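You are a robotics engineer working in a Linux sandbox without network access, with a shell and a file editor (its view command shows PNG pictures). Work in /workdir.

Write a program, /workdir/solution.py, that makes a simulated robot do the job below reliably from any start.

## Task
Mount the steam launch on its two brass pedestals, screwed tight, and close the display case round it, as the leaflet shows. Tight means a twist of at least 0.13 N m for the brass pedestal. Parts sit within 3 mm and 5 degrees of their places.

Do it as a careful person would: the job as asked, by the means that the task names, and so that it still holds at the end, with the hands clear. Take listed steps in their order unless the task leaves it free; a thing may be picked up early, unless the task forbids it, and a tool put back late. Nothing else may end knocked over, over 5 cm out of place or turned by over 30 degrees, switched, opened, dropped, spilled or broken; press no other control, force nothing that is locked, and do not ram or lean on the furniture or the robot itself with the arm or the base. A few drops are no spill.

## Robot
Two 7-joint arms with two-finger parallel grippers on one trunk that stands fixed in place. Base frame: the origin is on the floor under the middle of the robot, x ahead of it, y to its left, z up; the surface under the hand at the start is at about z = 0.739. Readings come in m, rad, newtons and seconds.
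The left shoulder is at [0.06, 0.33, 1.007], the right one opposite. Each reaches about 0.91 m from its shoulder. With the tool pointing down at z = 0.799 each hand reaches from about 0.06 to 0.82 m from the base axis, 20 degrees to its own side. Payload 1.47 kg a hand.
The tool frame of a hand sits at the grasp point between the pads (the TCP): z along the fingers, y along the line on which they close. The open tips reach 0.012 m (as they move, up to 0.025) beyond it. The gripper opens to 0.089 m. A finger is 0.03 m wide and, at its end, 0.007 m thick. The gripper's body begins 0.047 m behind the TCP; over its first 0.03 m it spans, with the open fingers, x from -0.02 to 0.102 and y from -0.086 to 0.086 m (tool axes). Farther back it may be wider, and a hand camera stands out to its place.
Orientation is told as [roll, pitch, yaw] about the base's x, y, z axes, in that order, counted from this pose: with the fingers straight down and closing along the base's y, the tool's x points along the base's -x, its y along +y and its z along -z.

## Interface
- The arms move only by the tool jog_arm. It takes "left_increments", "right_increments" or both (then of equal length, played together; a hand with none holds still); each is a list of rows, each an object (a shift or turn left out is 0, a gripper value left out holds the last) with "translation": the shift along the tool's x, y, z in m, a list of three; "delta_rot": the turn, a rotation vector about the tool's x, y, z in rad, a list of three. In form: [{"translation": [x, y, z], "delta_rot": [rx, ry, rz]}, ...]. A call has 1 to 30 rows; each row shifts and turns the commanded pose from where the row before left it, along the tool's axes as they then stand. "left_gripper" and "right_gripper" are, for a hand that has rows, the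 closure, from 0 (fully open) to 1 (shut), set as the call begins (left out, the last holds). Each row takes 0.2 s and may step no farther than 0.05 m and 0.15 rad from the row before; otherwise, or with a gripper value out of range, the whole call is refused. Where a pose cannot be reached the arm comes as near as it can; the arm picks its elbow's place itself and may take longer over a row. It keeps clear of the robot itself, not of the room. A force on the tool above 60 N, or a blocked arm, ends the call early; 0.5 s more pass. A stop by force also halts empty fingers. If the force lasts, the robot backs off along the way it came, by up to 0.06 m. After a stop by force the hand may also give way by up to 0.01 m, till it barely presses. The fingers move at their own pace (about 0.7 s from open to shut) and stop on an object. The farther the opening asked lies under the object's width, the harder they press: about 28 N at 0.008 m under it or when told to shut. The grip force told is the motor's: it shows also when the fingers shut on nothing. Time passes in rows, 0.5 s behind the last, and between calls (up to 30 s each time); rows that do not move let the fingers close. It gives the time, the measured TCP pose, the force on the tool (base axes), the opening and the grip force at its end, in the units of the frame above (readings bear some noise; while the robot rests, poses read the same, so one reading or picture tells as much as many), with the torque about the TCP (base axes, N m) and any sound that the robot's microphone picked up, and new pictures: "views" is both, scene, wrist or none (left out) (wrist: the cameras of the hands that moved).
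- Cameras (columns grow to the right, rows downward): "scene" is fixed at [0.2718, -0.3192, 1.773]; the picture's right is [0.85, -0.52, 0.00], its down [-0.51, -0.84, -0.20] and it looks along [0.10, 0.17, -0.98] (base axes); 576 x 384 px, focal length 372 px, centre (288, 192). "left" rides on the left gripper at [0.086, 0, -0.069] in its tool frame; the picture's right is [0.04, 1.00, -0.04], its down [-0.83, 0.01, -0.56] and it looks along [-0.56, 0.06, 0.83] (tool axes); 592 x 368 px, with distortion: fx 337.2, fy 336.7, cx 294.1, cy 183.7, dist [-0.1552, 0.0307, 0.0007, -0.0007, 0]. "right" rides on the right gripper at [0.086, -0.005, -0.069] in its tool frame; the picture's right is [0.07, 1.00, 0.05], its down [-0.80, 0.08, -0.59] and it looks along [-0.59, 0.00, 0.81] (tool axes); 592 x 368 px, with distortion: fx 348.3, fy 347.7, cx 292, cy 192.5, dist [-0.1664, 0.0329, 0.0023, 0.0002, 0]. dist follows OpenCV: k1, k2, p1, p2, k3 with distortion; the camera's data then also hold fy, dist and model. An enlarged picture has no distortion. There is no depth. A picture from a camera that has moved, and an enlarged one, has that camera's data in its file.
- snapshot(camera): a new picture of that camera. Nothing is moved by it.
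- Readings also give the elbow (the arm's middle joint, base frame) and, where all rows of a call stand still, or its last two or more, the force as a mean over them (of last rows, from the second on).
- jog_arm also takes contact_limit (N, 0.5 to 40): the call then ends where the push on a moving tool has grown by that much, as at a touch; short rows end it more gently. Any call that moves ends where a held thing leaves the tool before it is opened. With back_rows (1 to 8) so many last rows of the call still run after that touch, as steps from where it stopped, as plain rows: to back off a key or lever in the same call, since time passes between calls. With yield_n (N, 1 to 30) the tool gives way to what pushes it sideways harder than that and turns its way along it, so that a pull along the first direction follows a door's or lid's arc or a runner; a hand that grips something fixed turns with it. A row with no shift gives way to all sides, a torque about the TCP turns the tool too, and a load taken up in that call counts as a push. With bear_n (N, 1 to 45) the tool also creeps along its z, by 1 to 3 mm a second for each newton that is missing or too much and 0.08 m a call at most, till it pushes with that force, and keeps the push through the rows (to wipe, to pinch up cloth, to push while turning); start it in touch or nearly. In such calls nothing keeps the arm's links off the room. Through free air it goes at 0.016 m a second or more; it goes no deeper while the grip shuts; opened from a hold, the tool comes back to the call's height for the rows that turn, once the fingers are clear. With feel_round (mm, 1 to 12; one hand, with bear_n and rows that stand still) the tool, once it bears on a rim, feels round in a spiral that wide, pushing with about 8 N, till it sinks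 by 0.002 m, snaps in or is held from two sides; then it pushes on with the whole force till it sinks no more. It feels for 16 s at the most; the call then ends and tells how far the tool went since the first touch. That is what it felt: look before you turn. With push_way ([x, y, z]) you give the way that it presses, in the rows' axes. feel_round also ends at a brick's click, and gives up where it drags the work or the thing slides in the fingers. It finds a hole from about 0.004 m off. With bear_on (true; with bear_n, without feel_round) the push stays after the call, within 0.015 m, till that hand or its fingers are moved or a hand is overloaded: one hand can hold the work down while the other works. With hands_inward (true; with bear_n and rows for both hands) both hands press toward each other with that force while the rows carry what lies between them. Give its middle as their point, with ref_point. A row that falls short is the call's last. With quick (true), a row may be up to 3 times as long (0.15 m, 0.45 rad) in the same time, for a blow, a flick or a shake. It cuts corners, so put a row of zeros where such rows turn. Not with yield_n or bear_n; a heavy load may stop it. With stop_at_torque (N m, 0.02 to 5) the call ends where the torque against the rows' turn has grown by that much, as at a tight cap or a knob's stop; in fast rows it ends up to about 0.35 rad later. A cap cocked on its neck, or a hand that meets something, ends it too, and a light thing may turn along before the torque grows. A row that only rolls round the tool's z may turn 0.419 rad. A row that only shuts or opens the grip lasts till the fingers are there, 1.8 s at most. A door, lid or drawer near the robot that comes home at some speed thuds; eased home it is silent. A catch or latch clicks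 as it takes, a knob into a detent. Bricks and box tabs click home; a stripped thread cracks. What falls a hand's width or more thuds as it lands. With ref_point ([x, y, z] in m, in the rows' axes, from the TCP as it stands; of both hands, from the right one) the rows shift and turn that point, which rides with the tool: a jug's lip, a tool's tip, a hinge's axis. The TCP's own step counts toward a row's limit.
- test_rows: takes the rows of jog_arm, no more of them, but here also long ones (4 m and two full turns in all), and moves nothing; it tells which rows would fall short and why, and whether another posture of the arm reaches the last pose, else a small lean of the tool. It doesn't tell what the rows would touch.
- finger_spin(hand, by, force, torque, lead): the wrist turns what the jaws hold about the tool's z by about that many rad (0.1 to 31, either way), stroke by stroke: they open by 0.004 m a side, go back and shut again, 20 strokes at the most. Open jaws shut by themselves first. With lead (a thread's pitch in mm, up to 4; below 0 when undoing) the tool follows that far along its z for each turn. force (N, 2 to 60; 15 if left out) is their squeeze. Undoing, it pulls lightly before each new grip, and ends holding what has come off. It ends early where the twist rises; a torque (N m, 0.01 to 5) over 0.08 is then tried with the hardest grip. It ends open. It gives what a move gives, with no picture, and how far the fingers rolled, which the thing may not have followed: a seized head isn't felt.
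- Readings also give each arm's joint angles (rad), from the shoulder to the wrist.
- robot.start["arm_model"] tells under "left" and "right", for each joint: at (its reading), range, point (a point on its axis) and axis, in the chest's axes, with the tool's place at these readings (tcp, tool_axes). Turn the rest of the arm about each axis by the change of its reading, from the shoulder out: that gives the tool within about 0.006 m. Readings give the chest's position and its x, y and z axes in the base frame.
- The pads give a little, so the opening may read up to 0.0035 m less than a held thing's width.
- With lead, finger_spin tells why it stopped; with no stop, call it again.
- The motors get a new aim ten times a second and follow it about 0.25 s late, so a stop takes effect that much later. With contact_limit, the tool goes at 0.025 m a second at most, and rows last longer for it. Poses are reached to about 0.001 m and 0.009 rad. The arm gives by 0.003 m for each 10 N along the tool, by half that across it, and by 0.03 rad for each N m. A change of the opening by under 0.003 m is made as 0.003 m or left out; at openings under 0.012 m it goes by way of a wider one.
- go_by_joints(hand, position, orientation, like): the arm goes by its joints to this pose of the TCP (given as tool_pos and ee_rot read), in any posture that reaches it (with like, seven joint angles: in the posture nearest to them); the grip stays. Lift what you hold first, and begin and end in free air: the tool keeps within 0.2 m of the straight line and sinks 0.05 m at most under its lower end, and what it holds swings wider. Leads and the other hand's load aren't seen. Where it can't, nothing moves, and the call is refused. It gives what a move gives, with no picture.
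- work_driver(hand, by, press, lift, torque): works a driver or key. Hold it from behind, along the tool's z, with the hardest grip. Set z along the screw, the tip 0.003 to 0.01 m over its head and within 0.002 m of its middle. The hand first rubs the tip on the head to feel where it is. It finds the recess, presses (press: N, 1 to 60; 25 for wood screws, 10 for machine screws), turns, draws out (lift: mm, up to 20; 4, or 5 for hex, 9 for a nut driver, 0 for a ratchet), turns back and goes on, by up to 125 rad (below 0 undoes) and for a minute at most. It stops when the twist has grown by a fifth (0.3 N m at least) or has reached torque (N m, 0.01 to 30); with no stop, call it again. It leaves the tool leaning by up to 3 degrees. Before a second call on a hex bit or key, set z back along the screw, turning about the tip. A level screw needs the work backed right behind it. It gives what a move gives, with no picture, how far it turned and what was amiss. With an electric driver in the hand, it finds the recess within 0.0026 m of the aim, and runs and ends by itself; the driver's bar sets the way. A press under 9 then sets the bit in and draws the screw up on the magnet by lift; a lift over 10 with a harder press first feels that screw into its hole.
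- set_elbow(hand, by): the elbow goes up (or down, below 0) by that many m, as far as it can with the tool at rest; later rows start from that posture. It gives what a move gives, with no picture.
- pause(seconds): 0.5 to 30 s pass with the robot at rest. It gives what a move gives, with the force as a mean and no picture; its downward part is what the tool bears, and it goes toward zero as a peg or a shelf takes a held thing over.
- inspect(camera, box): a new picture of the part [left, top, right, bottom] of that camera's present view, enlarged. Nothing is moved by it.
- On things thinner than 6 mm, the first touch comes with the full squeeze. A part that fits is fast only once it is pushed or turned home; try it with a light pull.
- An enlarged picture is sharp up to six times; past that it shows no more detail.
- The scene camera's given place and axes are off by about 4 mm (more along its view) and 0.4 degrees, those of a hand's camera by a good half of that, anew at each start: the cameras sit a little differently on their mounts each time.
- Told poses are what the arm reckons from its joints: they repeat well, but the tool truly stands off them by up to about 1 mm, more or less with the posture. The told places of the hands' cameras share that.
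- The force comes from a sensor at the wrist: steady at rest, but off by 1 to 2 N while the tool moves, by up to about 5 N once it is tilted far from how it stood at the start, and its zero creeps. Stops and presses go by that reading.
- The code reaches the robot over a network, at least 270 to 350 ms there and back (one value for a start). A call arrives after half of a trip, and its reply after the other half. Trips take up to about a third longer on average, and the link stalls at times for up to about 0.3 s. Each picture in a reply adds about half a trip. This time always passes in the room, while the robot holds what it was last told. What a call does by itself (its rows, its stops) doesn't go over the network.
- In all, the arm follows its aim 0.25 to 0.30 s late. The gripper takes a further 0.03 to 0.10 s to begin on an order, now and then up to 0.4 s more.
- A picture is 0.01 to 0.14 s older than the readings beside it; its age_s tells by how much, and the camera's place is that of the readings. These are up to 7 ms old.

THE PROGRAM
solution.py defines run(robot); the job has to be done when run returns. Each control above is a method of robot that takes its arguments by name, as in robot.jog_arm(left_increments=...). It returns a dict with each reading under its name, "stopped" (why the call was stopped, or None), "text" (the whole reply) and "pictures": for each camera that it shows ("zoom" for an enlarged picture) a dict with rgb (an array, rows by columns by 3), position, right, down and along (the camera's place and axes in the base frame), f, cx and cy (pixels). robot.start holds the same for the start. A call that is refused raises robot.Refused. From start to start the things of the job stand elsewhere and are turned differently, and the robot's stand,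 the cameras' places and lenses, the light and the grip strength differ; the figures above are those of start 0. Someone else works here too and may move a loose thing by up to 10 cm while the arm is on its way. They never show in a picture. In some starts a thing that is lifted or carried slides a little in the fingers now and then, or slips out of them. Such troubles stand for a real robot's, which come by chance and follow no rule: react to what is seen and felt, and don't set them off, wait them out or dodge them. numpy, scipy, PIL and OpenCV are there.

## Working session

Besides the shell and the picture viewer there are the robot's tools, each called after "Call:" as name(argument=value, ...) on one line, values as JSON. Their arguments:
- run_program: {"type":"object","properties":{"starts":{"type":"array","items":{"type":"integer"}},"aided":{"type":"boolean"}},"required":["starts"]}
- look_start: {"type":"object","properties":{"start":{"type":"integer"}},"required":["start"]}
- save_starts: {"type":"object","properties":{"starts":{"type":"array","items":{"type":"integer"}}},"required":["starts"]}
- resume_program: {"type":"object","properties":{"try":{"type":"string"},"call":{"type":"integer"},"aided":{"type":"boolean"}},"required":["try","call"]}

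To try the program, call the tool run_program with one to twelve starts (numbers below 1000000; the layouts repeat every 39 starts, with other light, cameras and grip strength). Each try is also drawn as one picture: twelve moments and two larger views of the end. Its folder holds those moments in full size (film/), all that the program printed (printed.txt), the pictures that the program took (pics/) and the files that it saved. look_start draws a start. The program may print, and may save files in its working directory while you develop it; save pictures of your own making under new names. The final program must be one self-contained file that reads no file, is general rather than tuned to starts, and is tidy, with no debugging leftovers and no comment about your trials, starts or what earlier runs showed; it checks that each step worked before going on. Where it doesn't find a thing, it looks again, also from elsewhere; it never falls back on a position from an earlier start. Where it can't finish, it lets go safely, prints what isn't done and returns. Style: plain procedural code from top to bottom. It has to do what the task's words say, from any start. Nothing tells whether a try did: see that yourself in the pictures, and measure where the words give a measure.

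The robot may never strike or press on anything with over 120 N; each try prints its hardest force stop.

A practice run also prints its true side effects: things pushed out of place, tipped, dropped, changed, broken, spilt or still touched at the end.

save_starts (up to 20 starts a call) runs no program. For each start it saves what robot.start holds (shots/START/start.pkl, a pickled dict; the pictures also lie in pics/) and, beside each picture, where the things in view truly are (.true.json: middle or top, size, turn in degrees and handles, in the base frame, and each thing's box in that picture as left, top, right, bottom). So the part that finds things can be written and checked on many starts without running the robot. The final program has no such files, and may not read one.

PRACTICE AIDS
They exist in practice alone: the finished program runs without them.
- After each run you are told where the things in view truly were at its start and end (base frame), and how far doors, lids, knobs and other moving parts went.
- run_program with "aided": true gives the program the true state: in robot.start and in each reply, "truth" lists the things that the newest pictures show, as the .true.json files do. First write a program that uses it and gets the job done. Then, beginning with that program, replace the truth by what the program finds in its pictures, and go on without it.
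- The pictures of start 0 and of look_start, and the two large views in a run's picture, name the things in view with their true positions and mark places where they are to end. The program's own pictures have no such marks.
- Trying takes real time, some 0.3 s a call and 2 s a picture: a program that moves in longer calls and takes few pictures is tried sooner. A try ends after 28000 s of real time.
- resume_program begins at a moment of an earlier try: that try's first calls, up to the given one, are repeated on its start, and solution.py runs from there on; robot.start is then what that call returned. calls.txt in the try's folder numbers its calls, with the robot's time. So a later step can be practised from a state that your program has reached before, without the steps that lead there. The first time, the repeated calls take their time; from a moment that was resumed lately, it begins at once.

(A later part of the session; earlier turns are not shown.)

```bash
cd /workdir/dev; cat src/00_head.py src/10_geom.py src/20_arm.py src/30_solids.py
```

```text
"""Mount the steam launch on its pedestals and close the display case round it."""
from itertools import product

import cv2
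import numpy as np
from scipy import ndimage
from scipy.spatial import ConvexHull
from scipy.spatial.distance import cdist
from scipy.spatial.transform import Rotation

MM = 0.001
X, Y, Z = np.eye(3)
HANDS = ("left", "right")
TOOL_DOWN = np.diag([-1.0, 1.0, -1.0])
FULL_OPENING = 0.0888
TABLE_HEIGHT = 0.739
ATTEMPTS = 8
CHANCE = np.random.default_rng(1)

# All that the program has learnt so far: readings, aims, camera corrections and the things found.
known = {}


class Trouble(Exception):
    """A step did not work out."""


# ---------------------------------------------------------------- geometry

def unit(v):
    v = np.asarray(v, float)
    return v / np.maximum(np.linalg.norm(v, axis=-1, keepdims=True), 1e-12)


def pose(rotation, position):
    out = np.eye(4)
    out[:3, :3] = rotation
    out[:3, 3] = position
    return out


def shift(v):
    return pose(np.eye(3), v)


def turn(vector):
    return pose(cv2.Rodrigues(np.array(vector, float))[0], (0, 0, 0))


def turn_about(point, vector):
    return shift(point) @ turn(vector) @ shift(-np.asarray(point))


def nudge(values):
    return pose(turn(values[3:])[:3, :3], values[:3])


def inverse(frame):
    return pose(frame[:3, :3].T, -frame[:3, :3].T @ frame[:3, 3])


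def carry(frame, points):
    return np.asarray(points) @ frame[:3, :3].T + frame[:3, 3]


def turn_of(frame):
    return Rotation.from_matrix(frame[:3, :3]).as_rotvec()


def heading(v):
    return np.arctan2(v[1], v[0])


def level(angle):
    return np.array([np.cos(angle), np.sin(angle), 0.0])


def wrap(angle):
    return (angle + np.pi) % (2 * np.pi) - np.pi


def angle_between(a, b):
    return np.arctan2(np.linalg.norm(np.cross(a, b)), np.dot(a, b))


def apart(a, b):
    """Distance and angle between two poses."""
    return np.linalg.norm(a[:3, 3] - b[:3, 3]), np.linalg.norm(turn_of(inverse(a) @ b))


def between(a, b, share):
    out = a @ turn(share * turn_of(inverse(a) @ b))
    out[:3, 3] += share * (b[:3, 3] - a[:3, 3])
    return out


# ---------------------------------------------------------------- the arms

def measure_arm(start, hand):
    """The arm's joints, tool and link lengths with all joints at zero, in the base frame."""
    model = start["arm_model"][hand]
    moved = shift(start["chest position"])
    points, axes = [], []
    for point, axis, at in zip(model["point"], model["axis"], model["at"]):
        points.append(carry(moved, point))
        axes.append(moved[:3, :3] @ unit(axis))
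        moved = moved @ turn_about(point, -at * unit(axis))
    tool = moved @ pose(Rotation.from_matrix(np.transpose(model["tool_axes"])).as_matrix(), model["tcp"])
    return {"points": np.array(points), "axes": np.array(axes), "tool": tool, "range": np.array(model["range"]),
            "upper": points[3] - points[1], "fore": points[5] - points[3], "wrist": tool[:3, 3] - points[5]}


def arm_at(hand, joints):
    """Elbow, wrist and tool pose at these joint angles."""
    arm = known["arm"][hand]
    moved, places = np.eye(4), []
    for point, axis, angle in zip(arm["points"], arm["axes"], joints):
        places.append(carry(moved, point))
        moved = moved @ turn_about(point, angle * axis)
    return places[3], places[5], moved @ arm["tool"]


def postures(hand, tools):
    """For each tool pose, with the elbow up: joint angles, reach to spare, elbow and wrist."""
    arm = known["arm"][hand]
    tools = np.reshape(tools, (-1, 4, 4))
    shoulder = arm["points"][1]
    upper, fore = np.linalg.norm(arm["upper"]), np.linalg.norm(arm["fore"])
    upper_lean, fore_lean = (np.arctan2(arm[link][0], arm[link][2]) for link in ("upper", "fore"))
    along = tools[:, :3, 2]
    heel = tools[:, :3, 3] - arm["wrist"][2] * along - shoulder
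    forearm = unit(heel * (1, 1, 0))
    for _ in range(10):
        hinge = unit(np.cross(forearm, along))
        inward = np.cross(hinge, along)
        wrist = heel - arm["wrist"][0] * inward
        span = np.linalg.norm(wrist, axis=1)
        outward = unit(wrist * (1, 1, 0))
        slope = np.arccos(wrist[:, 2] / span)
        upper_slope = slope - np.arccos(np.clip((upper ** 2 + span ** 2 - fore ** 2) / (2 * upper * span), -1, 1))
        fore_slope = slope + np.arccos(np.clip((fore ** 2 + span ** 2 - upper ** 2) / (2 * fore * span), -1, 1))
        pitch = (fore_slope - fore_lean)[:, None]
        forearm = np.sin(pitch) * outward + np.cos(pitch) * Z
    side = np.cross(Z, outward)

    def signed(a, b, axis):
        return np.arctan2(np.sum(np.cross(a, b) * axis, 1), np.sum(a * b, 1))

    joints = np.stack([np.arctan2(outward[:, 1], outward[:, 0]), upper_slope - upper_lean, 0 * span,
                       pitch[:, 0] - upper_slope + upper_lean, signed(side, hinge, forearm),
                       signed(forearm, along, hinge), signed(-inward, tools[:, :3, 0], along)], 1)
    joints *= np.sign(arm["axes"].sum(1))
    elbow = upper * (np.sin(upper_slope)[:, None] * outward + np.cos(upper_slope)[:, None] * Z)
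    return joints, upper + fore - span, elbow + shoulder, wrist + shoulder


def act(control, **arguments):
    reply = getattr(known["robot"], control)(**arguments)
    known["reading"].update(reply)
    for hand, (name, grip) in known["held"].items():
        known["at"][name] = tool_pose(hand) @ grip
    for name, seat in known["mounted"].items():
        known["at"][name] = known["at"]["base"] @ seat
    return reply


def tool_pose(hand):
    reading = known["reading"]
    return pose(Rotation.from_euler("xyz", reading[hand + "_ee_rot"]).as_matrix() @ TOOL_DOWN,
                reading[hand + "_tool_pos"])


def shoulder_of(hand):
    return known["arm"][hand]["points"][1]


def joints_of(hand):
    return np.array(known["reading"][hand + "_joint angles"])


def opening(hand):
    return known["reading"][hand + "_grip_width"]


def force(hand):
    return np.array(known["reading"][hand + "_contact_force"])


def twist(hand):
    return known["reading"][hand + "_wrist_torque"][2]


def follow(hand, path, width=None, **options):
    """Send one row for each pose of the path. True if nothing stopped it."""
    if width is not None:
        options[hand + "_gripper"] = float(np.clip(1 - width / FULL_OPENING, 0, 1))
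    for first in range(0, len(path), 30):
        rows = []
        for goal in path[first:first + 30]:
            step = inverse(known["aim"][hand]) @ goal
            rows.append({"translation": step[:3, 3].round(7).tolist(), "delta_rot": turn_of(step).round(7).tolist()})
            known["aim"][hand] = goal
        reply = act("jog_arm", **{hand + "_increments": rows}, **options)
        stopped = reply["stopped"] or "out of reach" in reply["text"]
        if stopped:
            known["aim"][hand] = tool_pose(hand)
        if hand in known["held"] and opening(hand) < 0.4 * known["width"][hand]:
            name = known["held"].pop(hand)[0]
            known["lost"].add(name)
            raise Trouble(f"the {name} slipped out of the fingers")
        if stopped:
            return False
    return True


def line(a, b, step=0.04, swing=0.13):
    distance, angle = apart(a, b)
    count = max(1, int(np.ceil(max(distance / step, angle / swing))))
    return [between(a, b, (i + 1) / count) for i in range(count)]


def move(hand, goal, step=0.04, swing=0.13, **options):
    return follow(hand, line(known["aim"][hand], goal, step, swing), **options)


def steady(hand, share):
    """The motors move in small steps, so a single reading tells only roughly where the tool is aimed."""
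    known["aim"][hand] = between(known["aim"][hand], tool_pose(hand), share)


def glide(hand, goal, step=0.03):
    """Go straight to a goal in free air."""
    if not move(hand, goal, step):
        raise Trouble(f"the {hand} hand was stopped on its way")
    steady(hand, 0.4)


def raised(frame, height):
    return shift(height * Z) @ frame


def lift(hand, height, step=0.012):
    return move(hand, raised(known["aim"][hand], height), step)


def press(hand, newtons, idle, most=0.012):
    """Push down, by the most at most, till the upward force is that much over its idle reading. True if it is."""
    floor = known["aim"][hand][2, 3] - most
    while (missing := newtons - force(hand)[2] + idle) > 0 and known["aim"][hand][2, 3] > floor:
        if not lift(hand, -np.clip(0.4 * missing, 1.2, 3) * MM, 0.0015):
            raise Trouble(f"the {hand} hand could not press on")
    return missing <= 0


def lower(hand, depth, newtons, step=0.004):
    """Go straight down by the depth or till the tool rests on something. True if it went all the way."""
    idle, goal = force(hand)[2], raised(known["aim"][hand], -depth)
    while known["aim"][hand][2, 3] > goal[2, 3] and not move(hand, goal, step, contact_limit=newtons):
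        if "row's line" not in known["reading"]["text"]:
            raise Trouble(f"the {hand} hand was stopped on its way down")
        height = tool_pose(hand)[2, 3]
        known["aim"][hand] = raised(goal, height - goal[2, 3])
        if press(hand, newtons, idle, (1.5 + 0.4 * newtons) * MM) or tool_pose(hand)[2, 3] > height - MM:
            return False
    return True


def relieve(hand):
    """Stop pushing down."""
    if (give := tool_pose(hand)[2, 3] - known["aim"][hand][2, 3]) > MM:
        lift(hand, give)


def set_fingers(hand, width):
    follow(hand, [known["aim"][hand]] * 2, width)


def camera_pose(picture):
    axes = np.transpose([picture["right"], picture["down"], picture["along"]])
    return pose(Rotation.from_matrix(axes).as_matrix(), picture["position"])


def wake(robot):
    start = robot.start
    known.clear()
    known.update(robot=robot, reading=dict(start), lens=start["pictures"], size=1.01,
                 at={}, held={}, width={}, taken={}, mounted={}, lost=set(), felt={}, parked={},
                 tried=[], side={}, via=set(),
                 done=[],  # DEV
                 fix={camera: np.zeros(7) for camera in start["pictures"]},
                 arm={hand: measure_arm(start, hand) for hand in HANDS})
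    known["aim"] = {hand: tool_pose(hand) for hand in HANDS}
    known["mount"] = {hand: inverse(tool_pose(hand)) @ camera_pose(start["pictures"][hand]) for hand in HANDS}


# ---------------------------------------------------------------- shapes

def hull_planes(points):
    return np.unique(ConvexHull(np.reshape(points, (-1, 3))).equations.round(7), axis=0)


def loft(rings, paint, convex=True):
    """A solid through anticlockwise rings of points (mm): its edges, faces and convex pieces."""
    rings = np.array(rings, float) * MM
    ahead = np.roll(rings, -1, 1)
    areas = np.cross(ahead[1:] - rings[:-1], rings[1:] - ahead[:-1]) / 2
    sides = unit(areas)
    caps = [unit(np.cross(rings[i], ahead[i]).sum(0)) * np.ones_like(rings[:1]) for i in (0, -1)]
    faces = np.concatenate([-caps[0], sides, caps[1]])
    round_edges = np.stack([rings, ahead, faces[1:], faces[:-1]], 2).reshape(-1, 4, 3)
    up_edges = np.stack([rings[:-1], rings[1:], np.roll(sides, 1, 1), sides], 2).reshape(-1, 4, 3)
    pieces = [rings] if convex else [rings[i:i + 2] for i in range(len(rings) - 1)]
    return {"rings": rings, "edges": np.concatenate([round_edges, up_edges]), "paint": paint,
            "pieces": [hull_planes(piece) for piece in pieces]}


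def prism(outline, low, high, paint):
    outline = np.array(outline, float)
    if cv2.contourArea(outline.astype(np.float32), True) < 0:
        outline = outline[::-1]
    return loft([[(x, y, z) for x, y in outline] for z in (low, high)], paint)


def block(xs, ys, zs, paint):
    return prism([(xs[0], ys[0]), (xs[1], ys[0]), (xs[1], ys[1]), (xs[0], ys[1])], *zs, paint)


def slab(half_length, half_width, low, high, paint):
    return block((-half_length, half_length), (-half_width, half_width), (low, high), paint)


def turned(x, profile, paint, sides=24, convex=True):
    """A solid of revolution about an upright axis at x; the profile lists (radius, height)."""
    angles = (np.arange(sides) + 0.5) * 2 * np.pi / sides
    return loft([[(x + r * np.cos(a), r * np.sin(a), z) for a in angles] for r, z in profile], paint, convex)


def hidden(eye, points, pieces):
    """Which points lie behind or within one of the convex pieces, as seen from the eye."""
    out = np.zeros(len(points), bool)
    for planes in pieces:
        at_eye = planes[:, :3] @ eye + planes[:, 3] + 0.05 * MM
        slope = (points - eye) @ planes[:, :3].T
        share = -at_eye / np.where(slope == 0, 1e-12, slope)
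        enters = np.where(slope < 0, share, 0).max(1)
        leaves = np.where(slope >= 0, share, 1).min(1)
        out |= np.maximum(enters, 0) < np.minimum(leaves, 1)
    return out


def tip_length(width):
    """How far the finger tips reach beyond the TCP at this opening."""
    return np.sqrt(0.055 ** 2 - (width / 2 - 0.009) ** 2) - 0.0297


def finger_corners(width):
    """The corners of each finger, a little oversize, in the tool's frame."""
    gap, tip = width / 2 / MM - 1.5, tip_length(width) / MM + 2
    return MM * np.array([[(x, side * (gap + y), tip - z) for x in (-18, 18) for y, z in
                           ((0, 0), (10, 0), (22, 25), (48, 55), (48, 80), (0, 80))] for side in (-1, 1)])
```

```bash
cd /workdir/dev; cat src/35_things.py src/40_camera.py src/45_colour.py
```

```text
# The kit's parts in mm at nominal size; known["size"] scales them all alike.
# Base: x along its length, name plate toward -y. Launch: x toward the bow. z is up and 0 at the bottom.
FLOOR, POST_TOP, POST_X, POST_Y, STUD_X, STUD_TOP = 20.8, 132.7, 127.06, 49.32, 42.6, 30.2
FOOT_RADIUS, FOOT_HEIGHT, PEDESTAL_HEIGHT = 12.35, 10.5, 30.45
KEEL, DECK, BEAM, ROOF, FUNNEL_X = 13.5, 41.2, 45.0, 57.7, 9.45
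PANE_LENGTH, PANE_HEIGHT, PANE_THICKNESS = {"short pane": 89.95, "long pane": 245.4}, 110.9, 2.88
LID_TOP, LID_REBATE, KNOB_RADIUS, KNOB_TOP = 11.2, 6.5, 10.4, 31.3
BOARD_THICKNESS = 11.5
PITCH, FLAT = 0.8 * MM, np.pi / 6
PEDESTALS = {"pedestal 1": 1, "pedestal 2": -1}
RACK = {"long pane 1": (20, 282, 3.7), "long pane 2": (20, 316.5, 3.7),
        "short pane 1": (85.5, 202.5, 3.7), "short pane 2": (85.5, 236.5, 3.7)}
WALL = 630


def base_shape():
    half, groove, back = 7.63, 1.67, 3.83
    post = [(half, half), (-half, half), (-half, groove), (-back, groove), (-back, -groove), (-half, -groove),
            (-half, -half), (-groove, -half), (-groove, -back), (groove, -back), (groove, -half), (half, -half)]
    return ([slab(144, 66.3, 0, 8.4, "mahogany"), slab(138.6, 60.6, 8.4, FLOOR, "mahogany")]
            + [prism([(i * (POST_X + x), j * (POST_Y + y)) for x, y in post], FLOOR, POST_TOP, "mahogany")
               for i in (-1, 1) for j in (-1, 1)]
            + [turned(i * STUD_X, [(2.4, FLOOR), (2.4, STUD_TOP - 1.4), (1.45, STUD_TOP)], "steel", 16)
               for i in (-1, 1)])


def pedestal_shape():
    neck = [(8.55, 11.45), (5.68, 15.25), (5.12, 21), (6.17, 25.8), (7.6, 27.5), (7.6, PEDESTAL_HEIGHT)]
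    return [turned(0, [(FOOT_RADIUS, 0), (FOOT_RADIUS, FOOT_HEIGHT), (11.4, 11.45)], "brass", 12),
            turned(0, neck, "brass", convex=False),
            turned(0, [(3.8, PEDESTAL_HEIGHT - 1), (3.8, PEDESTAL_HEIGHT)], "brass", 16)]


def launch_shape():
    along = [-1, -.98, -.93, -.84, -.72, -.55, -.3, 0, .25, .45, .62, .78, .9, .97, 1]
    breadth = [1.7, 6.4, 11.3, 15.65, 18.9, 21.3, 22.4, 22.5, 22.1, 20.65, 17.9, 13.5, 8.35, 3.6, 0.3]
    along, breadth = np.r_[along, along[::-1]], np.r_[np.negative(breadth), breadth[::-1]]
    lines = [np.c_[along * np.where(along < 0, stern, bow), breadth * share, np.full(len(along), z)]
             for stern, bow, share, z in ((73, 82, 0.2, 15.9), (80, 88, 0.62, 20), (87.9, 91.9, 0.86, 27.3),
                                          (95.2, 95.2, 1, DECK))]
    return [loft(lines[:3], "green"), dict(loft(lines[2:], "white"), top="deck"),
            block((-75.8, 79.4), (-3.2, 3.2), (KEEL, 17), "green"),
            block((-62.3, -17.3), (-12.9, 12.9), (DECK, 56.1), "cabin"),
            block((-64.3, -15.25), (-14.45, 14.45), (56.1, ROOF), "white"),
            block((-9, 26.15), (-8.1, 8.1), (DECK, 48.1), "white"),
            block((45.55, 60.4), (-7.25, 7.25), (DECK, 44.4), "mahogany"),
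            turned(FUNNEL_X, [(4.8, 48.1), (4.8, 73), (6.2, 76.8)], "brass", 16, convex=False),
            turned(77.8, [(2, DECK), (2, 47.3)], "brass", 8),
            *(turned(i * STUD_X, [(0.6, 0), (1.6, 2.5), (1.6, KEEL)], "brass", 8) for i in (-1, 1))]


def lid_shape():
    knob = [(8.3, LID_TOP), (8.3, 13), (4, 15.5), (4, 21), (KNOB_RADIUS, 22.6), (KNOB_RADIUS, 29.8), (8.9, KNOB_TOP)]
    bars = [block((-140.2, 140.2), (i * 43.4, i * 62.5), (0, LID_TOP), "mahogany") for i in (-1, 1)]
    bars += [block(xs, (-62.5, 62.5), (0, LID_TOP), "mahogany")
             for xs in ((-140.2, -121.2), (-11.4, 11.4), (121.2, 140.2))]
    return [dict(slab(140.2, 62.5, 0, LID_TOP, "mahogany"), pieces=[bar["pieces"][0] for bar in bars]),
            turned(0, knob, "brass", convex=False),
            *(block((i * 11.4, i * 121.2), (-43.4, 43.4), (LID_TOP - 0.1, LID_TOP + 0.1), "window") for i in (-1, 1))]


def board_shape():
    return [slab(156.4, 369.5, -BOARD_THICKNESS, 0, "felt"), block((-97.5, -75), (0, 112), (0, 20.5), "oak"),
            block((-69, -47), (272, 324), (0, 14), "oak"), block((84, 106), (272, 324), (0, 14), "oak"),
            block((56, 114), (193, 245), (0, 14), "oak")]


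def surroundings_shape():
    """Round the board: the table, the spaces in which the leaflet and the laundry may stand, and the wall."""
    leaflet = [[(x, -340, z), (480, -340, z), (480, 340, z), (x, 340, z)] for x, z in ((170, -12), (275, 260))]
    return [block((-260, 900), (-900, 900), (-60, -BOARD_THICKNESS), "table"), loft(leaflet, "white"),
            block((-100, 600), (395, 900), (-12, 90), "white"),
            block((-1000, 900), (-900, -WALL), (-60, 1200), "wall")]


SURROUNDINGS = surroundings_shape()
SHAPES = {"base": base_shape(), "pedestal": pedestal_shape(), "launch": launch_shape(), "lid": lid_shape(),
          "board": board_shape(),
          **{kind + part: [slab(length / 2, PANE_THICKNESS / 2, low, PANE_HEIGHT, "glass")]
             for kind, length in PANE_LENGTH.items() for part, low in (("", 0), (" rim", PANE_HEIGHT - 0.01))}}


def kind_of(name):
    return name.rstrip(" 12")


def shape_of(name):
    return SHAPES[kind_of(name)]


def corners_of(name):
    return np.concatenate([solid["rings"].reshape(-1, 3) for solid in shape_of(name)]) * known["size"]


def sized(millimetres):
    return np.asarray(millimetres, float) * MM * known["size"]


def spot(frame, millimetres):
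    """A point of a part, given in its nominal mm, in the base frame."""
    return carry(frame, sized(millimetres))


def place(frame, points):
    """Points of a shape, at the parts' present size, in the base frame."""
    return carry(frame, np.asarray(points) * known["size"])


def middle_of(name):
    corners = corners_of(name)
    return carry(known["at"][name], (corners.min(0) + corners.max(0)) / 2)


def things_but(*names, view=None):
    """Shapes and frames of the other things; with a view, what was held is where it was then."""
    frames = {**known["at"], **(view or {}).get("held", {})}
    return [(shape_of(name), frame) for name, frame in frames.items() if name not in names]


# ---------------------------------------------------------------- cameras

def as_view(picture, camera):
    view = {"rgb": picture["rgb"], "camera": camera, "told": camera_pose(picture),
            "focal": np.array([picture["f"], picture.get("fy", picture["f"])]),
            "centre": np.array([picture["cx"], picture["cy"]]) - 0.5, "dist": picture.get("dist"),
            "held": {name: known["at"][name] for name, _ in known["held"].values()}}
    if camera in HANDS:
        view.update(tool=view["told"] @ inverse(known["mount"][camera]), width=opening(camera))
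    return view


def eye_of(view):
    return view["told"] @ nudge(known["fix"][view["camera"]][:6])


def focal_of(view):
    return view["focal"] * (1 + known["fix"][view["camera"]][6])


def through_lens(view, local):
    """Pixels of points that are given in the camera's frame."""
    flat = local[..., :2] / np.maximum(local[..., 2:], 0.01)
    if view["dist"] is not None:
        k1, k2, p1, p2 = view["dist"][:4]
        x, y = flat[..., 0], flat[..., 1]
        r2 = np.minimum(x * x + y * y, 4)
        radial = 1 + k1 * r2 + k2 * r2 * r2
        flat = np.stack([x * radial + 2 * p1 * x * y + p2 * (r2 + 2 * x * x),
                         y * radial + p1 * (r2 + 2 * y * y) + 2 * p2 * x * y], -1)
    return np.where(local[..., 2:] > 0.01, flat * focal_of(view) + view["centre"], -1e4)


def project(view, points):
    return through_lens(view, carry(inverse(eye_of(view)), points))


def rays(view, pixels):
    flat = (np.reshape(pixels, (-1, 2)) - view["centre"]) / focal_of(view)
    if view["dist"] is not None:
        flat = cv2.undistortPointsIter(flat[:, None], np.eye(3), np.array(view["dist"], float), None, None,
                                       (cv2.TERM_CRITERIA_COUNT, 30, 0))[:, 0]
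    return unit(np.c_[flat, np.ones(len(flat))]) @ eye_of(view)[:3, :3].T


def in_frame(view, pixels, margin=2):
    height, width = view["rgb"].shape[:2]
    return np.all((pixels >= margin) & (pixels <= np.array([width, height]) - 1 - margin), -1)


def sample(image, pixels):
    flat = np.reshape(pixels, (-1, pixels.shape[-2], 2)).astype(np.float32)
    parts = [cv2.remap(image, flat[i:i + 30000], None, cv2.INTER_LINEAR, borderMode=cv2.BORDER_REPLICATE)
             for i in range(0, len(flat), 30000)]
    return np.concatenate(parts).reshape(pixels.shape[:-1] + image.shape[2:])


def behind_fingers(view, points):
    if "tool" not in view:
        return np.zeros(len(points), bool)
    if "fingers" not in view:
        view["fingers"] = [hull_planes(finger) for finger in finger_corners(view["width"])]
    to_tool = inverse(view["tool"])
    return hidden(carry(to_tool, eye_of(view)[:3, 3]), carry(to_tool, points), view["fingers"])


def foreseen_view(camera):
    """The camera's present view, without a new picture."""
    view = as_view(known["lens"][camera], camera)
    if camera in HANDS:
        view.update(tool=tool_pose(camera), told=tool_pose(camera) @ known["mount"][camera])
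    return view


def snapshot(camera):
    return as_view(act("snapshot", camera=camera)["pictures"][camera], camera)


def close_up(camera, points, margin=0.01):
    """An enlarged picture of the points with a margin (m) round them."""
    view = foreseen_view(camera)
    points = np.reshape(points, (-1, 3))
    pixels = project(view, points)
    size = np.array(view["rgb"].shape[1::-1])
    border = margin * view["focal"][0] / np.linalg.norm(points - view["told"][:3, 3], axis=1).min()
    low, high = np.clip(pixels.min(0) - border, 0, size), np.clip(pixels.max(0) + border, 0, size)
    half = np.maximum((high - low) / 2, size / 14)
    middle = np.clip((low + high) / 2, half, size - half)
    box = [int(round(edge)) for edge in (*(middle - half), *(middle + half))]
    return as_view(act("inspect", camera=camera, box=box)["pictures"]["zoom"], camera)


# ---------------------------------------------------------------- finding things by their colours

# Mean and spread of each paint's redness, yellowness and brightness, counted from the board's felt.
PAINTS = {"felt": ((0, 0, 0), (0.025, 0.025, 0.18)), "mahogany": ((0.46, 0.12, -0.2), (0.13, 0.12, 0.3)),
          "brass": ((0.08, 0.78, 0.25), (0.08, 0.22, 0.4)), "oak": ((0.24, 0.32, 0.2), (0.05, 0.1, 0.3)),
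          "deck": ((0.21, 0.24, 0.38), (0.035, 0.08, 0.2)), "white": ((0.14, 0, 0.55), (0.03, 0.04, 0.3)),
          "green": ((-0.22, 0.06, -0.5), (0.13, 0.08, 0.3)), "cabin": ((0.3, 0.1, -0.65), (0.15, 0.15, 0.3))}


def skin_of(shape, count=900):
    """Points spread evenly over the shape's outside, with normals and paints; of glass, only top and bottom."""
    corners, paints = [], []
    for solid in shape:
        rings, ahead = solid["rings"], np.roll(solid["rings"], -1, 1)
        middles = rings.mean(1, keepdims=True) + 0 * rings
        for paint, facets in ((solid["paint"], (rings[:-1], ahead[:-1], ahead[1:])),
                              (solid["paint"], (rings[:-1], ahead[1:], rings[1:])),
                              (solid["paint"], (middles[0], ahead[0], rings[0])),
                              (solid.get("top", solid["paint"]), (middles[-1], rings[-1], ahead[-1]))):
            corners.append(np.stack(facets, -2).reshape(-1, 3, 3))
            paints += [paint] * len(corners[-1])
    corners = np.concatenate(corners)
    areas = np.cross(corners[:, 1] - corners[:, 0], corners[:, 2] - corners[:, 0])
    sizes = np.linalg.norm(areas * (Z if paints[0] == "glass" else 1), axis=1)
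    which = CHANCE.choice(len(sizes), count, p=sizes / sizes.sum())
    points = np.einsum("nc,nck->nk", CHANCE.dirichlet((1, 1, 1), count), corners[which])
    normals = unit(areas[which])
    bare = np.all([((points + 0.03 * MM * normals) @ piece[:, :3].T + piece[:, 3]).max(1) > 0
                   for solid in shape for piece in solid["pieces"]], 0)
    return points[bare], normals[bare], np.array(paints)[which][bare]


SKINS = {kind: skin_of(shape) for kind, shape in SHAPES.items()}


def tints(view):
    """Redness, yellowness and brightness of each pixel, counted from the felt's: the greenest broad colour."""
    red, green, blue = np.moveaxis(np.log(cv2.GaussianBlur(view["rgb"].astype(np.float32), (0, 0), 0.7) + 6), -1, 0)
    tint = np.stack([red - green - 0.3 * (green - blue), green - blue, (red + green) / 2], -1)
    some = tint[::3, ::3].reshape(-1, 3)
    enough = len(some) // 25
    felt = known["felt"].get(view["camera"], (-0.14, 0.11, 4.45))
    some = some[np.all(np.abs(some - felt) < (0.1 if view["camera"] in known["felt"] else 0.2, 0.22, 0.4), 1)]
    if len(some) > enough:
        felt = np.median(some[np.argsort(some[:, 0])[enough // 2:enough * 3]], 0)
        for _ in range(5):
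            felt = np.median(some[np.argsort(np.abs((some - felt) / (1, 2, 15)).max(1))[:max(enough, len(some) // 3)]], 0)
        known["felt"].setdefault(view["camera"], felt)
    return tint - np.float32(felt)


def glass_rims(tint):
    """How much each pixel looks like a pane's edge: a thin bar, paler or cooler than what lies beside it."""
    disc = cv2.getStructuringElement(cv2.MORPH_ELLIPSE, (13, 13))
    warmth, brightness = tint[..., 0] + 0.8 * tint[..., 1], tint[..., 2]
    paler = cv2.morphologyEx(brightness, cv2.MORPH_TOPHAT, disc) / 0.2 * np.clip(2 - warmth / 0.1, 0, 1)
    cooler = cv2.morphologyEx(warmth, cv2.MORPH_BLACKHAT, disc) / 0.08 * np.clip(brightness / 0.15 - 0.3, 0, 1)
    return cv2.GaussianBlur(np.clip(np.maximum(paler, cooler), 0, 1), (0, 0), 1.2)


def paint_density(tint, paint):
    mean, spread = np.float32(PAINTS[paint])
    return np.exp(-0.5 * np.sum(((tint - mean) / spread) ** 2, -1)) / (15.75 * spread.prod())


def picture_density(tint):
    """How common each pixel's colour is in its picture."""
    cell = np.array([0.025, 0.03, 0.12])
    index = np.ravel_multi_index(np.moveaxis((tint / cell + (24, 12, 20)).astype(int), -1, 0), (64, 64, 32), "clip")
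    counts = np.bincount(index.ravel(), minlength=64 * 64 * 32).reshape(64, 64, 32)
    return ndimage.gaussian_filter(counts / index.size / cell.prod(), 1.0).ravel()[index]


def cover(view, points):
    """The pixels within the outline of the points."""
    mask = np.zeros(view["rgb"].shape[:2], np.uint8)
    pixels = project(view, points)
    pixels = pixels[np.abs(pixels).max(1) < 5000]
    if len(pixels):
        cv2.fillConvexPoly(mask, cv2.convexHull(pixels.round().astype(np.int32)), 1)
    return cv2.dilate(mask, np.ones((7, 7), np.uint8)) > 0


def evidence(view, name):
    """For each paint of the thing, a map of how much the pixels speak for it, the other things allowed for."""
    tint = tints(view)
    usual = picture_density(tint) if name == "launch" else np.sqrt(0.3 * picture_density(tint))
    shown = np.pad(np.ones(np.subtract(usual.shape, 2), bool), 1)
    for finger in finger_corners(view["width"]) if "tool" in view else ():
        shown &= ~cover(view, carry(view["tool"], finger))
    for shape, frame in things_but(name, view=view):
        for solid in shape:
            lines = place(frame, np.linspace(solid["edges"][:, 0], solid["edges"][:, 1], 4, axis=1))
            if solid["paint"] == "glass" and "pane" in name:
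                shown &= ~cover(view, lines[:4].reshape(-1, 3)) & ~cover(view, lines[4:8].reshape(-1, 3))
            elif solid["paint"] in PAINTS and solid["paint"] != "felt":
                covered = cover(view, lines.reshape(-1, 3))
                usual[covered] += 2 * paint_density(tint[covered], solid["paint"])
    if "pane" in name:
        return {"glass": np.float32(shown * (2.5 * glass_rims(tint) - 0.7))}
    odds = {paint: paint_density(tint, paint) / usual for paint in set(SKINS[kind_of(name)][2]) & set(PAINTS)}
    return {paint: np.float32(shown * np.log((9 + 36 * ratio) / (15 + ratio))) for paint, ratio in odds.items()}


def colour_scores(name, frames, views, maps, count=900):
    """How well the pictures' colours agree with the thing standing in each of the frames."""
    points, normals, paints = (part[:count] for part in SKINS[kind_of(name)])
    total = np.zeros(len(frames))
    for view, paint_maps in zip(views, maps):
        seen = np.float32(inverse(eye_of(view)) @ frames)
        axes = seen[:, :3, :3].transpose(0, 2, 1)
        for paint, paint_map in paint_maps.items():
            if np.any(paints == paint):
                local = np.float32(points[paints == paint] * known["size"]) @ axes + seen[:, None, :3, 3]
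                facing = -np.sum(np.float32(normals[paints == paint]) @ axes * local, 2) / np.linalg.norm(local, axis=2)
                weights = 0.5 if paint == "glass" else np.maximum(facing, 0)
                total += np.sum(weights * sample(paint_map, through_lens(view, local)), 1)
    return total / len(points) / len(views)


def resting_frames(name, values):
    """Frames for rows of x, y, height of the lowest point, heading and roll about the thing's own x."""
    corners = corners_of(name)
    middle = np.array([0, 0, (corners[:, 2].max() + corners[:, 2].min()) / 2])
    outline = cv2.convexHull(np.float32(corners - middle)[:, 1:].copy())[:, 0]
    frames = np.tile(np.eye(4), (len(values), 1, 1))
    frames[:, :3, :3] = Rotation.from_euler("ZX", values[:, 3:]).as_matrix()
    frames[:, :3, 3] = values[:, :3] - frames[:, :3, :3] @ middle
    frames[:, 2, 3] -= (frames[:, 2, 1:3] @ outline.T).min(1)
    return frames


def hunt(name, views, ground, low, high, tries=30000):
    """The frame that fits the colours best, and its score. low and high bound resting_frames' values on ground."""
    maps = [evidence(view, name) for view in views]
    length = np.ptp(corners_of(name), axis=0).max()
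    stride = np.array([0.1 * length, 0.1 * length, 0.008, 0.2, 0.3]) + (0.002, 0.002, 0, 0.008 / length, 0)
    values = CHANCE.uniform(low, high, (tries, 1, 5))
    for count, kept, brood in ((60, 1500, 1), (200, 240, 12), (200, 100, 25), (200, 50, 40), (300, 24, 50),
                               (300, 12, 60), (500, 6, 70), (500, 4, 80), (500, 2, 100), (900, 1, 100), (900, 1, 1)):
        frames = ground @ resting_frames(name, values.reshape(-1, 5))
        scores = colour_scores(name, frames, views, maps, count).reshape(values.shape[:2])
        best = values[np.arange(len(values)), scores.argmax(1)][np.argsort(-scores.max(1))[:kept]]
        steps = CHANCE.normal(size=(len(best), brood, 5)) * stride * np.linspace(0, 1, brood)[:, None]
        values, stride = np.clip(best[:, None] + steps, low, high), 0.8 * stride
    return ground @ resting_frames(name, best)[0], scores.max()
```

```bash
cd /workdir/dev; cat src/50_fit.py src/60_plan.py
```

```text
# ---------------------------------------------------------------- fitting shapes to edges

CAMERA_SPREAD = (0.002, 0.002, 0.005, 0.004, 0.004, 0.004, 0.004)
LOOSE = (0.01, 0.01, 0.01, 0.2, 0.2, 0.2)
LEVEL = (0.01, 0.01, 0.01, 1e-5, 1e-5, 0.2)
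SLIDING = (0.01, 0.01, 1e-6, 1e-5, 1e-5, 0.2)


def behind(view, points, shape, frame):
    to_shape = inverse(frame)
    pieces = [piece for solid in shape if solid["paint"] not in ("glass", "window") for piece in solid["pieces"]]
    return hidden(carry(to_shape, eye_of(view)[:3, 3]) / known["size"], carry(to_shape, points) / known["size"], pieces)


def visible_edges(view, shape, frame, others):
    """Points, some pixels apart, on those edges of the shape that the view shows, and the edges' directions."""
    edges = np.concatenate([solid["edges"] for solid in shape])
    clear = np.concatenate([np.full(len(solid["edges"]), solid["paint"] == "glass") for solid in shape])
    eye = carry(inverse(frame), eye_of(view)[:3, 3]) / known["size"]
    sight = eye - edges[:, :2].mean(1)
    facing = np.einsum("nk,nfk->nf", sight, edges[:, 2:]) > 0
    sharp = np.sum(edges[:, 2] * edges[:, 3], 1) < 0.75
    shown = (facing[:, 0] != facing[:, 1]) | (facing[:, 0] & sharp) | clear
    spans = edges[:, 1] - edges[:, 0]
    lengths = view["focal"][0] * np.linalg.norm(np.cross(spans, unit(sight)), axis=1) / np.linalg.norm(sight, axis=1)
    ends = np.cumsum(lengths * shown)
    marks = np.arange(2.0, ends[-1], 5.0)
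    which = np.searchsorted(ends, marks)
    shares = 1 - (ends[which] - marks) / lengths[which]
    points = edges[which, 0] + shares[:, None] * spans[which]
    keep = np.flatnonzero(in_frame(view, project(view, place(frame, points)), 4))
    spots = place(frame, points[keep])
    covered = behind_fingers(view, spots)
    for other_shape, other_frame in [(shape, frame), *others]:
        covered |= behind(view, spots, other_shape, other_frame)
    keep = keep[~covered]
    return points[keep], unit(spans[which[keep]]), which[keep], shares[keep]


def edge_marks(view, shape, frame, others, reach):
    """For points on the shape's edges, the steps in colour that lie across them within reach (m)."""
    points, directions, which, shares = visible_edges(view, shape, frame, others)
    if len(points) < 3:
        return None
    spots = place(frame, points)
    pixels = project(view, spots)
    tangents = unit(project(view, place(frame, points + 0.2 * MM * directions)) - pixels)
    normals = tangents[:, ::-1] * (1, -1)
    grain = np.linalg.norm(spots - eye_of(view)[:3, 3], axis=1) / view["focal"][0]
    half = int(np.clip(reach / np.median(grain), 3, 70)) + 3
    offsets = np.arange(-half, half + 1.0)
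    image = view["rgb"].astype(np.float32)
    across = pixels[:, None] + offsets[:, None] * normals[:, None]
    profile = np.mean([sample(image, across + k * tangents[:, None]) for k in (-2.4, -1.2, 0, 1.2, 2.4)], 0)
    slope = np.linalg.norm(ndimage.gaussian_filter1d(profile, 0.9, axis=1, order=1), axis=2)
    strength = slope / (ndimage.gaussian_filter1d(profile.mean(2), 2, axis=1) + 40)
    left, middle, right = slope[:, :-2], slope[:, 1:-1], slope[:, 2:]
    peaks = (middle > left) & (middle >= right)
    finer = np.where(peaks, 0.5 * (left - right) / np.minimum(left - 2 * middle + right, -1e-6), 0)
    weights = peaks * np.clip((strength[:, 1:-1] - 0.012) / 0.06, 0, 1)
    best = np.argsort(-weights, 1)[:, :8]
    return {"view": view, "points": points, "pixels": pixels, "normals": normals, "grain": grain,
            "which": which, "shares": shares,
            "at": np.take_along_axis(offsets[1:-1] + finer, best, 1), "weights": np.take_along_axis(weights, best, 1)}


def pull_of_edges(marks, offsets, blur):
    """Where the near steps in colour pull each point (pixels), and how surely."""
    width = np.maximum(blur / marks["grain"], 0.7)[:, None]
    near = marks["weights"] * np.exp(-0.5 * ((marks["at"] - offsets[:, None]) / width) ** 2)
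    total = near.sum(1)
    return (near * marks["at"]).sum(1) / np.maximum(total, 1e-9), total / (total + 0.25)


def fit(name, frame, views, doubt, freedom, resize=0.0, cameras=()):
    """Lay a part's shape on the edges in the views, from a frame that is up to doubt (m) off.

    freedom tells how far it may shift along and turn about its own axes, resize how far the parts' size may change.
    The cameras named are corrected too. Gives the frame and the share of its edges that were seen.
    """
    shape = shape_of(name)
    middle = corners_of(name)[:, 2].max() / 2 * Z
    spread = np.r_[freedom, CAMERA_SPREAD * len(cameras), [resize] * bool(resize)]
    values = np.concatenate([np.zeros(6), *(known["fix"][camera] for camera in cameras), [0] * bool(resize)])
    size = known["size"]

    def adopt(trial):
        known["fix"].update({camera: trial[6 + 7 * i:13 + 7 * i] for i, camera in enumerate(cameras)})
        known["size"] = size + trial[-1] * bool(resize)
        return frame @ shift(middle) @ nudge(trial[:6]) @ shift(-middle)

    def offsets(trial):
        moved = adopt(trial)
        return np.concatenate([np.sum((project(m["view"], place(moved, m["points"])) - m["pixels"]) * m["normals"], 1)
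                               for m in found])

    support = 0.0
    for blur in np.geomspace(doubt, 0.15 * MM, int(np.log2(doubt / MM) + 5)):
        found = [edge_marks(view, shape, adopt(values), things_but(name, view=view), 3 * blur) for view in views]
        found = [marks for marks in found if marks]
        if not found:
            return frame, 0.0
        marks = {key: np.concatenate([m[key] for m in found]) for key in ("grain", "at", "weights")}
        now = offsets(values)
        slopes = np.transpose([offsets(values + step) - now for step in 1e-6 * np.eye(len(values))]) / 1e-6
        for _ in range(12):
            wanted, sure = pull_of_edges(marks, now, blur)
            weights = sure / np.maximum(2 * blur / marks["grain"], 1.5) ** 2
            change = np.linalg.solve(slopes.T @ (slopes * weights[:, None]) + np.diag(spread ** -2),
                                     slopes.T @ (weights * (wanted - now)) - values * spread ** -2)
            values, now = values + change, now + slopes @ change
        support = np.mean(sure > 0.25)
    return adopt(values), support


# ---------------------------------------------------------------- room to move

def other(hand):
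    return HANDS[1 - HANDS.index(hand)]


def hand_balls(hand, width):
    """Balls (x, y, z, radius) that fill the gripper and its camera, in the tool's frame."""
    gap, tip = width / 2 / MM, tip_length(width) / MM
    layers = ((3.5, 3.5, 3.5, 11.5, 5), (11, 4.5, 4.5, 10.5, 4), (20, 6, 6, 9, 3), (30, 8, 8, 7, 2),
              (43, 15, 14, 3, 2), (60, 21, 20, 0, 1))
    balls = [(x, side * (gap + out), tip - back, radius) for back, out, radius, span, count in layers
             for x in np.linspace(-span, span, count) for side in (-1, 1)]
    balls += [(0, side * y, z, radius) for side in (-1, 1)
              for y, z, radius in ((gap / 2 + 33, tip - 85, 20), (10, -67, 21), (28, -67, 21), (22, -92, 33))]
    balls += [(0, 0, -125, 42), (0, 0, -165, 45), (0, 0, -205, 48), (0, 0, -247, 50)]
    camera = carry(known["mount"][hand], -0.015 * Z) / MM
    return MM * np.array(balls + [(*camera, 26), (*(camera + (35, 0, -130)) / 2, 13)])


def arm_balls(hand, tools, width, elbow, wrist):
    """Centres of the balls that fill hand and arm at each tool pose, and their radii."""
    balls = hand_balls(hand, width)
    centres = np.einsum("nij,kj->nki", tools[:, :3, :3], balls[:, :3]) + tools[:, None, :3, 3]
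    hinge = unit(np.cross(wrist - tools[:, :3, 3], tools[:, :3, 2]))
    crank = elbow + 0.075 * unit(np.cross(wrist - elbow, Z))
    links = [wrist + 0.05 * hinge, wrist - 0.05 * hinge, crank, *np.linspace(wrist, elbow, 5)]
    return np.concatenate([centres, np.stack(links, 1)], 1), np.r_[balls[:, 3], 0.058, 0.058, np.full(6, 0.065)]


def distance_to(points, things):
    """About how far each point is from the nearest of the things."""
    nearest = np.full(points.shape[:-1], 1.0)
    for shape, frame in things:
        local = carry(inverse(frame), points) / known["size"]
        for solid in shape:
            corners = solid["rings"].reshape(-1, 3)
            beyond = np.maximum(corners.min(0) - local, local - corners.max(0))
            away = np.linalg.norm(np.maximum(beyond, 0), axis=-1) + np.minimum(beyond.max(-1), 0)
            near = away < 0.02 + 0.15 * np.ptp(corners, axis=0).max()
            if near.any():
                closer = np.min([(local[near] @ p[:, :3].T + p[:, 3]).max(1) for p in solid["pieces"]], 0)
                away[near] = np.maximum(away[near], closer)
            nearest = np.minimum(nearest, away)
    return nearest


def outline_points(name):
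    """Points along the edges of the box round a part, in its frame."""
    corners = corners_of(name)
    axes = [np.linspace(low, high, int((high - low) / 0.03) + 2) for low, high in zip(corners.min(0), corners.max(0))]
    return np.stack(np.meshgrid(*axes), -1).reshape(-1, 3)


def room(hand, tools, width, ignore=(), load=None, parked=True):
    """For each tool pose, the gap between the arm (and the load's points, in the tool's frame) and all else.

    The other arm counts as parked, or as where it is now.
    """
    tools = np.reshape(tools, (-1, 4, 4))
    centres, radii = arm_balls(hand, tools, width, *postures(hand, tools)[2:])
    if load is not None:
        centres = np.concatenate([np.einsum("nij,kj->nki", tools[:, :3, :3], load) + tools[:, None, :3, 3], centres], 1)
        radii = np.r_[np.zeros(len(load)), radii]
    things = things_but(*ignore, *known["held"].get(hand, ())[:1]) + [(SURROUNDINGS, known["at"]["board"])]
    gaps = distance_to(centres, things)
    for side, girth, count in ((hand, 0.11, -8), (other(hand), 0.14, None)):
        column = centres[:, :count] - shoulder_of(side)
        column[..., 2] = np.maximum(column[..., 2], 0)
        gaps[:, :count] = np.minimum(gaps[:, :count], np.linalg.norm(column, axis=-1) - girth)
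    if not parked or other(hand) in known["parked"]:
        joints = (postures(other(hand), known["parked"][other(hand)])[0][0] if parked else joints_of(other(hand)))
        elbow, wrist, tool = arm_at(other(hand), joints)
        theirs, their_radii = arm_balls(other(hand), tool[None], opening(other(hand)), elbow[None], wrist[None])
        between_arms = cdist(centres.reshape(-1, 3), theirs[0, -30:]) - their_radii[-30:]
        gaps = np.minimum(gaps, between_arms.min(1).reshape(gaps.shape) - 0.03)
    return (gaps - radii).min(1)


def ease(hand, tools):
    """For each tool pose, how well the arm reaches it: under 0 not at all, 1 with all to spare."""
    joints, spare, _, wrist = postures(hand, tools)
    out = np.linalg.norm((wrist - shoulder_of(hand))[:, :2], axis=1)
    return np.min([(spare - 0.004) / 0.04, (out - 0.12) / 0.1, (3.08 - joints[:, 3]) / 0.4,
                   (2.0 - np.abs(joints[:, 0])) / 0.3, (1.9 - np.abs(joints[:, 4])) / 0.4,
                   (joints[:, 5] - 0.3) / 0.3, (2.7 - joints[:, 5]) / 0.3,
                   (3.02 - np.abs(joints[:, 6])) / 0.2, np.ones(len(spare))], 0)


def load_points(hand):
    if hand not in known["held"]:
        return None
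    name, grip = known["held"][hand]
    return carry(grip, outline_points(name))


def swings(hand, goal):
    """Ways to the goal that turn the tool as the joints would: with the TCP going straight, if it can, and round."""
    start, first, last = known["aim"][hand], joints_of(hand), postures(hand, goal)[0][0]
    count = int(np.abs(last - first).max() / 0.12 + apart(start, goal)[0] / 0.06) + 2
    curved = np.array([start, *(arm_at(hand, joints)[2] for joints in np.linspace(first, last, count)[1:-1]), goal])
    straight = curved.copy()
    straight[:, :3, 3] = np.linspace(start[:3, 3], goal[:3, 3], count)
    for swing, height in product((straight, curved), min(start[2, 3], goal[2, 3]) + np.arange(0, 0.33, 0.025)):
        corners = np.array([raised(frame, max(0, height - frame[2, 3])) for frame in swing])
        for _ in range(3):
            joints, spare, _, wrist = postures(hand, corners)
            inward = unit((shoulder_of(hand) - wrist) * (1, 1, 0))
            corners[:, :3, 3] += inward * np.maximum(0.006 - spare, 0)[:, None]
        if swing is curved or (ease(hand, corners).min() > 0 and np.abs(np.diff(joints, axis=0)).max() < 0.3):
            corners = [start, *corners, goal]
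            yield [frame for a, b in zip(corners, corners[1:]) if sum(apart(a, b)) > 1e-6
                   for frame in line(a, b, 0.02)] or [goal]


def way_to(hand, goal, width):
    """Poses that lead to the goal: up, across and down, no higher than needed. None if there is no free way."""
    start, load = known["aim"][hand], load_points(hand)
    ends = room(hand, [start, goal], width, load=load, parked=False)
    least, best = 0.021, None
    for path in swings(hand, goal):
        places = np.array(path)[:, :3, 3]
        wanted = np.min([gap - 0.003 + 0.1 * np.linalg.norm((places - end[:3, 3])[:, :2], axis=1)
                         for gap, end in zip(ends, (start, goal))], 0)
        gaps = room(hand, path, width, load=load, parked=False)
        lack = np.max(np.minimum(wanted, 0.03) - gaps)
        if lack < least - 0.001 and gaps.min() > min(0, ends.min() - 0.003):
            least, best = lack, thinned(start, path) + [goal]
        if least <= 0:
            break
    return best


def thinned(start, path):
    """As few poses of the path as make rows of an allowed length."""
    kept = [start]
    for frame, following in zip(path, path[1:]):
        distance, angle = apart(kept[-1], following)
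        if distance > 0.042 or angle > 0.14 or angle_between(frame[:3, 3] - kept[-1][:3, 3],
                                                               following[:3, 3] - frame[:3, 3]) > 0.6:
            kept.append(frame)
    return kept[1:] + path[-1:]


def raise_elbow(hand, slack):
    wanted = postures(hand, tool_pose(hand))[2][0]
    if np.linalg.norm(wanted - known["reading"][hand + "_elbow"]) > slack:
        act("set_elbow", hand=hand, by=0.2)
        print("   elbow", hand, mm(wanted - known["reading"][hand + "_elbow"]), known["reading"]["time_s"])  # DEV


def rise_clear(hand, width):
    """Go up till the fingers have room to open that wide."""
    heights = np.arange(0, 0.2, 0.01)
    free = room(hand, [raised(known["aim"][hand], height) for height in heights], width, parked=False) > 0.008
    if free.argmax():
        lift(hand, heights[free.argmax()], 0.02)


def travel(hand, goal, width=None):
    """Go to the goal through free air, keeping the elbow up and off the wall."""
    if width and width > opening(hand) + 0.003:
        rise_clear(hand, width)
    path = way_to(hand, goal, width or opening(hand))
    if not path:
        raise Trouble(f"the {hand} hand finds no free way")
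    shoulder = carry(inverse(known["at"]["board"]), shoulder_of(hand))
    wrist = postures(hand, goal)[3][0] - known["at"]["board"][:3, 3]
    slack = np.clip(min(shoulder[1] + WALL * MM - 0.16, wrist[2] - 0.24), 0.035, 0.12)
    for part in np.array_split(path, len(path) // (12 if slack < 0.1 else 30) + 1):
        if not follow(hand, part, width):
            raise Trouble(f"the {hand} hand was stopped on its way")
        raise_elbow(hand, slack)
    steady(hand, 0.85)


def is_parked(hand):
    return known["parked"].get(hand) is known["aim"][hand]


def park(hand):
    """Put the hand aside, as far out as the room allows."""
    if not is_parked(hand):
        side = 1 if hand == "left" else -1
        options = np.array([(out, yaw) for out in np.arange(-0.3, 0.8, 0.1) for yaw in np.arange(0, 6.2, 0.3)])
        poses = [shift(shoulder_of(hand) + 0.31 * level(side * out) + 0.06 * Z) @ turn(yaw * Z)
                 @ pose(TOOL_DOWN, (0, 0, 0)) for out, yaw in options]
        merit = (options[:, 0] + 2 * ease(hand, poses) - 0.3 * effort(hand, poses)
                 + 100 * np.minimum(room(hand, poses, FULL_OPENING), 0.05))
        travel(hand, poses[np.argmax(merit)])
        known["parked"][hand] = known["aim"][hand]


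def effort(hand, tools):
    """How far the joint that turns most has to go to each tool pose."""
    return np.abs(postures(hand, tools)[0] - joints_of(hand)).max(1)


def viewing_pose(hand, target, way, slant, distance):
    """The tool pose whose camera looks at the target, heading that way and slanting off the vertical."""
    along = np.sin(slant) * level(way) - np.cos(slant) * Z
    right = level(way + np.pi / 2)
    eye = pose(np.transpose([right, np.cross(along, right), along]), target - distance * along)
    return eye @ turn(-0.1 * X) @ inverse(known["mount"][hand])


def best_view(hand, name, points, distance, slant, ways=(), unlike=()):
    """The tool pose and heading of a free view of the points, near one of the ways; None if there is none."""
    points = np.reshape(points, (-1, 3))
    headings = np.arange(0, 6.2, np.pi / 12) + sum(ways[:1])
    options = np.array([(way, max(slant + more, 0.05), distance + farther) for way in headings
                        for more in (0, -0.2, 0.2, 0.4) for farther in (0, 0.05, 0.12, 0.2)])
    poses = np.array([viewing_pose(hand, points.mean(0), *option) for option in options])
    easy = ease(hand, poses)
    usable = np.flatnonzero((easy > 0.1) & (room(hand, poses, FULL_OPENING, parked=False) > 0.025))
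    if not len(usable):
        return None
    options, poses = options[usable], poses[usable]
    cost = 0.12 * effort(hand, poses) - 0.3 * easy[usable] + 1.5 * np.abs(options[:, 1] - slant) + 4 * options[:, 2]
    if ways:
        cost += np.abs(wrap(options[:, :1] - ways)).min(1)
    for earlier in unlike:
        cost += 1.5 * np.maximum(0, 1.4 - np.abs(wrap(options[:, 0] - earlier)))
    for i in np.argsort(cost)[:40]:
        view = {"told": poses[i] @ known["mount"][hand], "camera": hand}
        cost[i] -= 3 * (1 - np.mean(np.any([behind(view, points, *thing) for thing in things_but(name)], 0)))
    return next(((poses[i], options[i, 0]) for i in np.argsort(cost)[:40:3] if way_to(hand, poses[i], opening(hand))),
                None)


def go_to_see(hand, name, *wishes, **more):
    """Bring the hand's camera, or else the other one, to its best view. Gives that hand and the view's heading."""
    for looker in (hand, other(hand)):
        if looker not in known["held"]:
            park(other(looker))
            if view := best_view(looker, name, *wishes, **more):
                travel(looker, view[0], FULL_OPENING)
                return looker, view[1]
    known["lost"].add(name)
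    raise Trouble(f"there is no view of the {name}")
```

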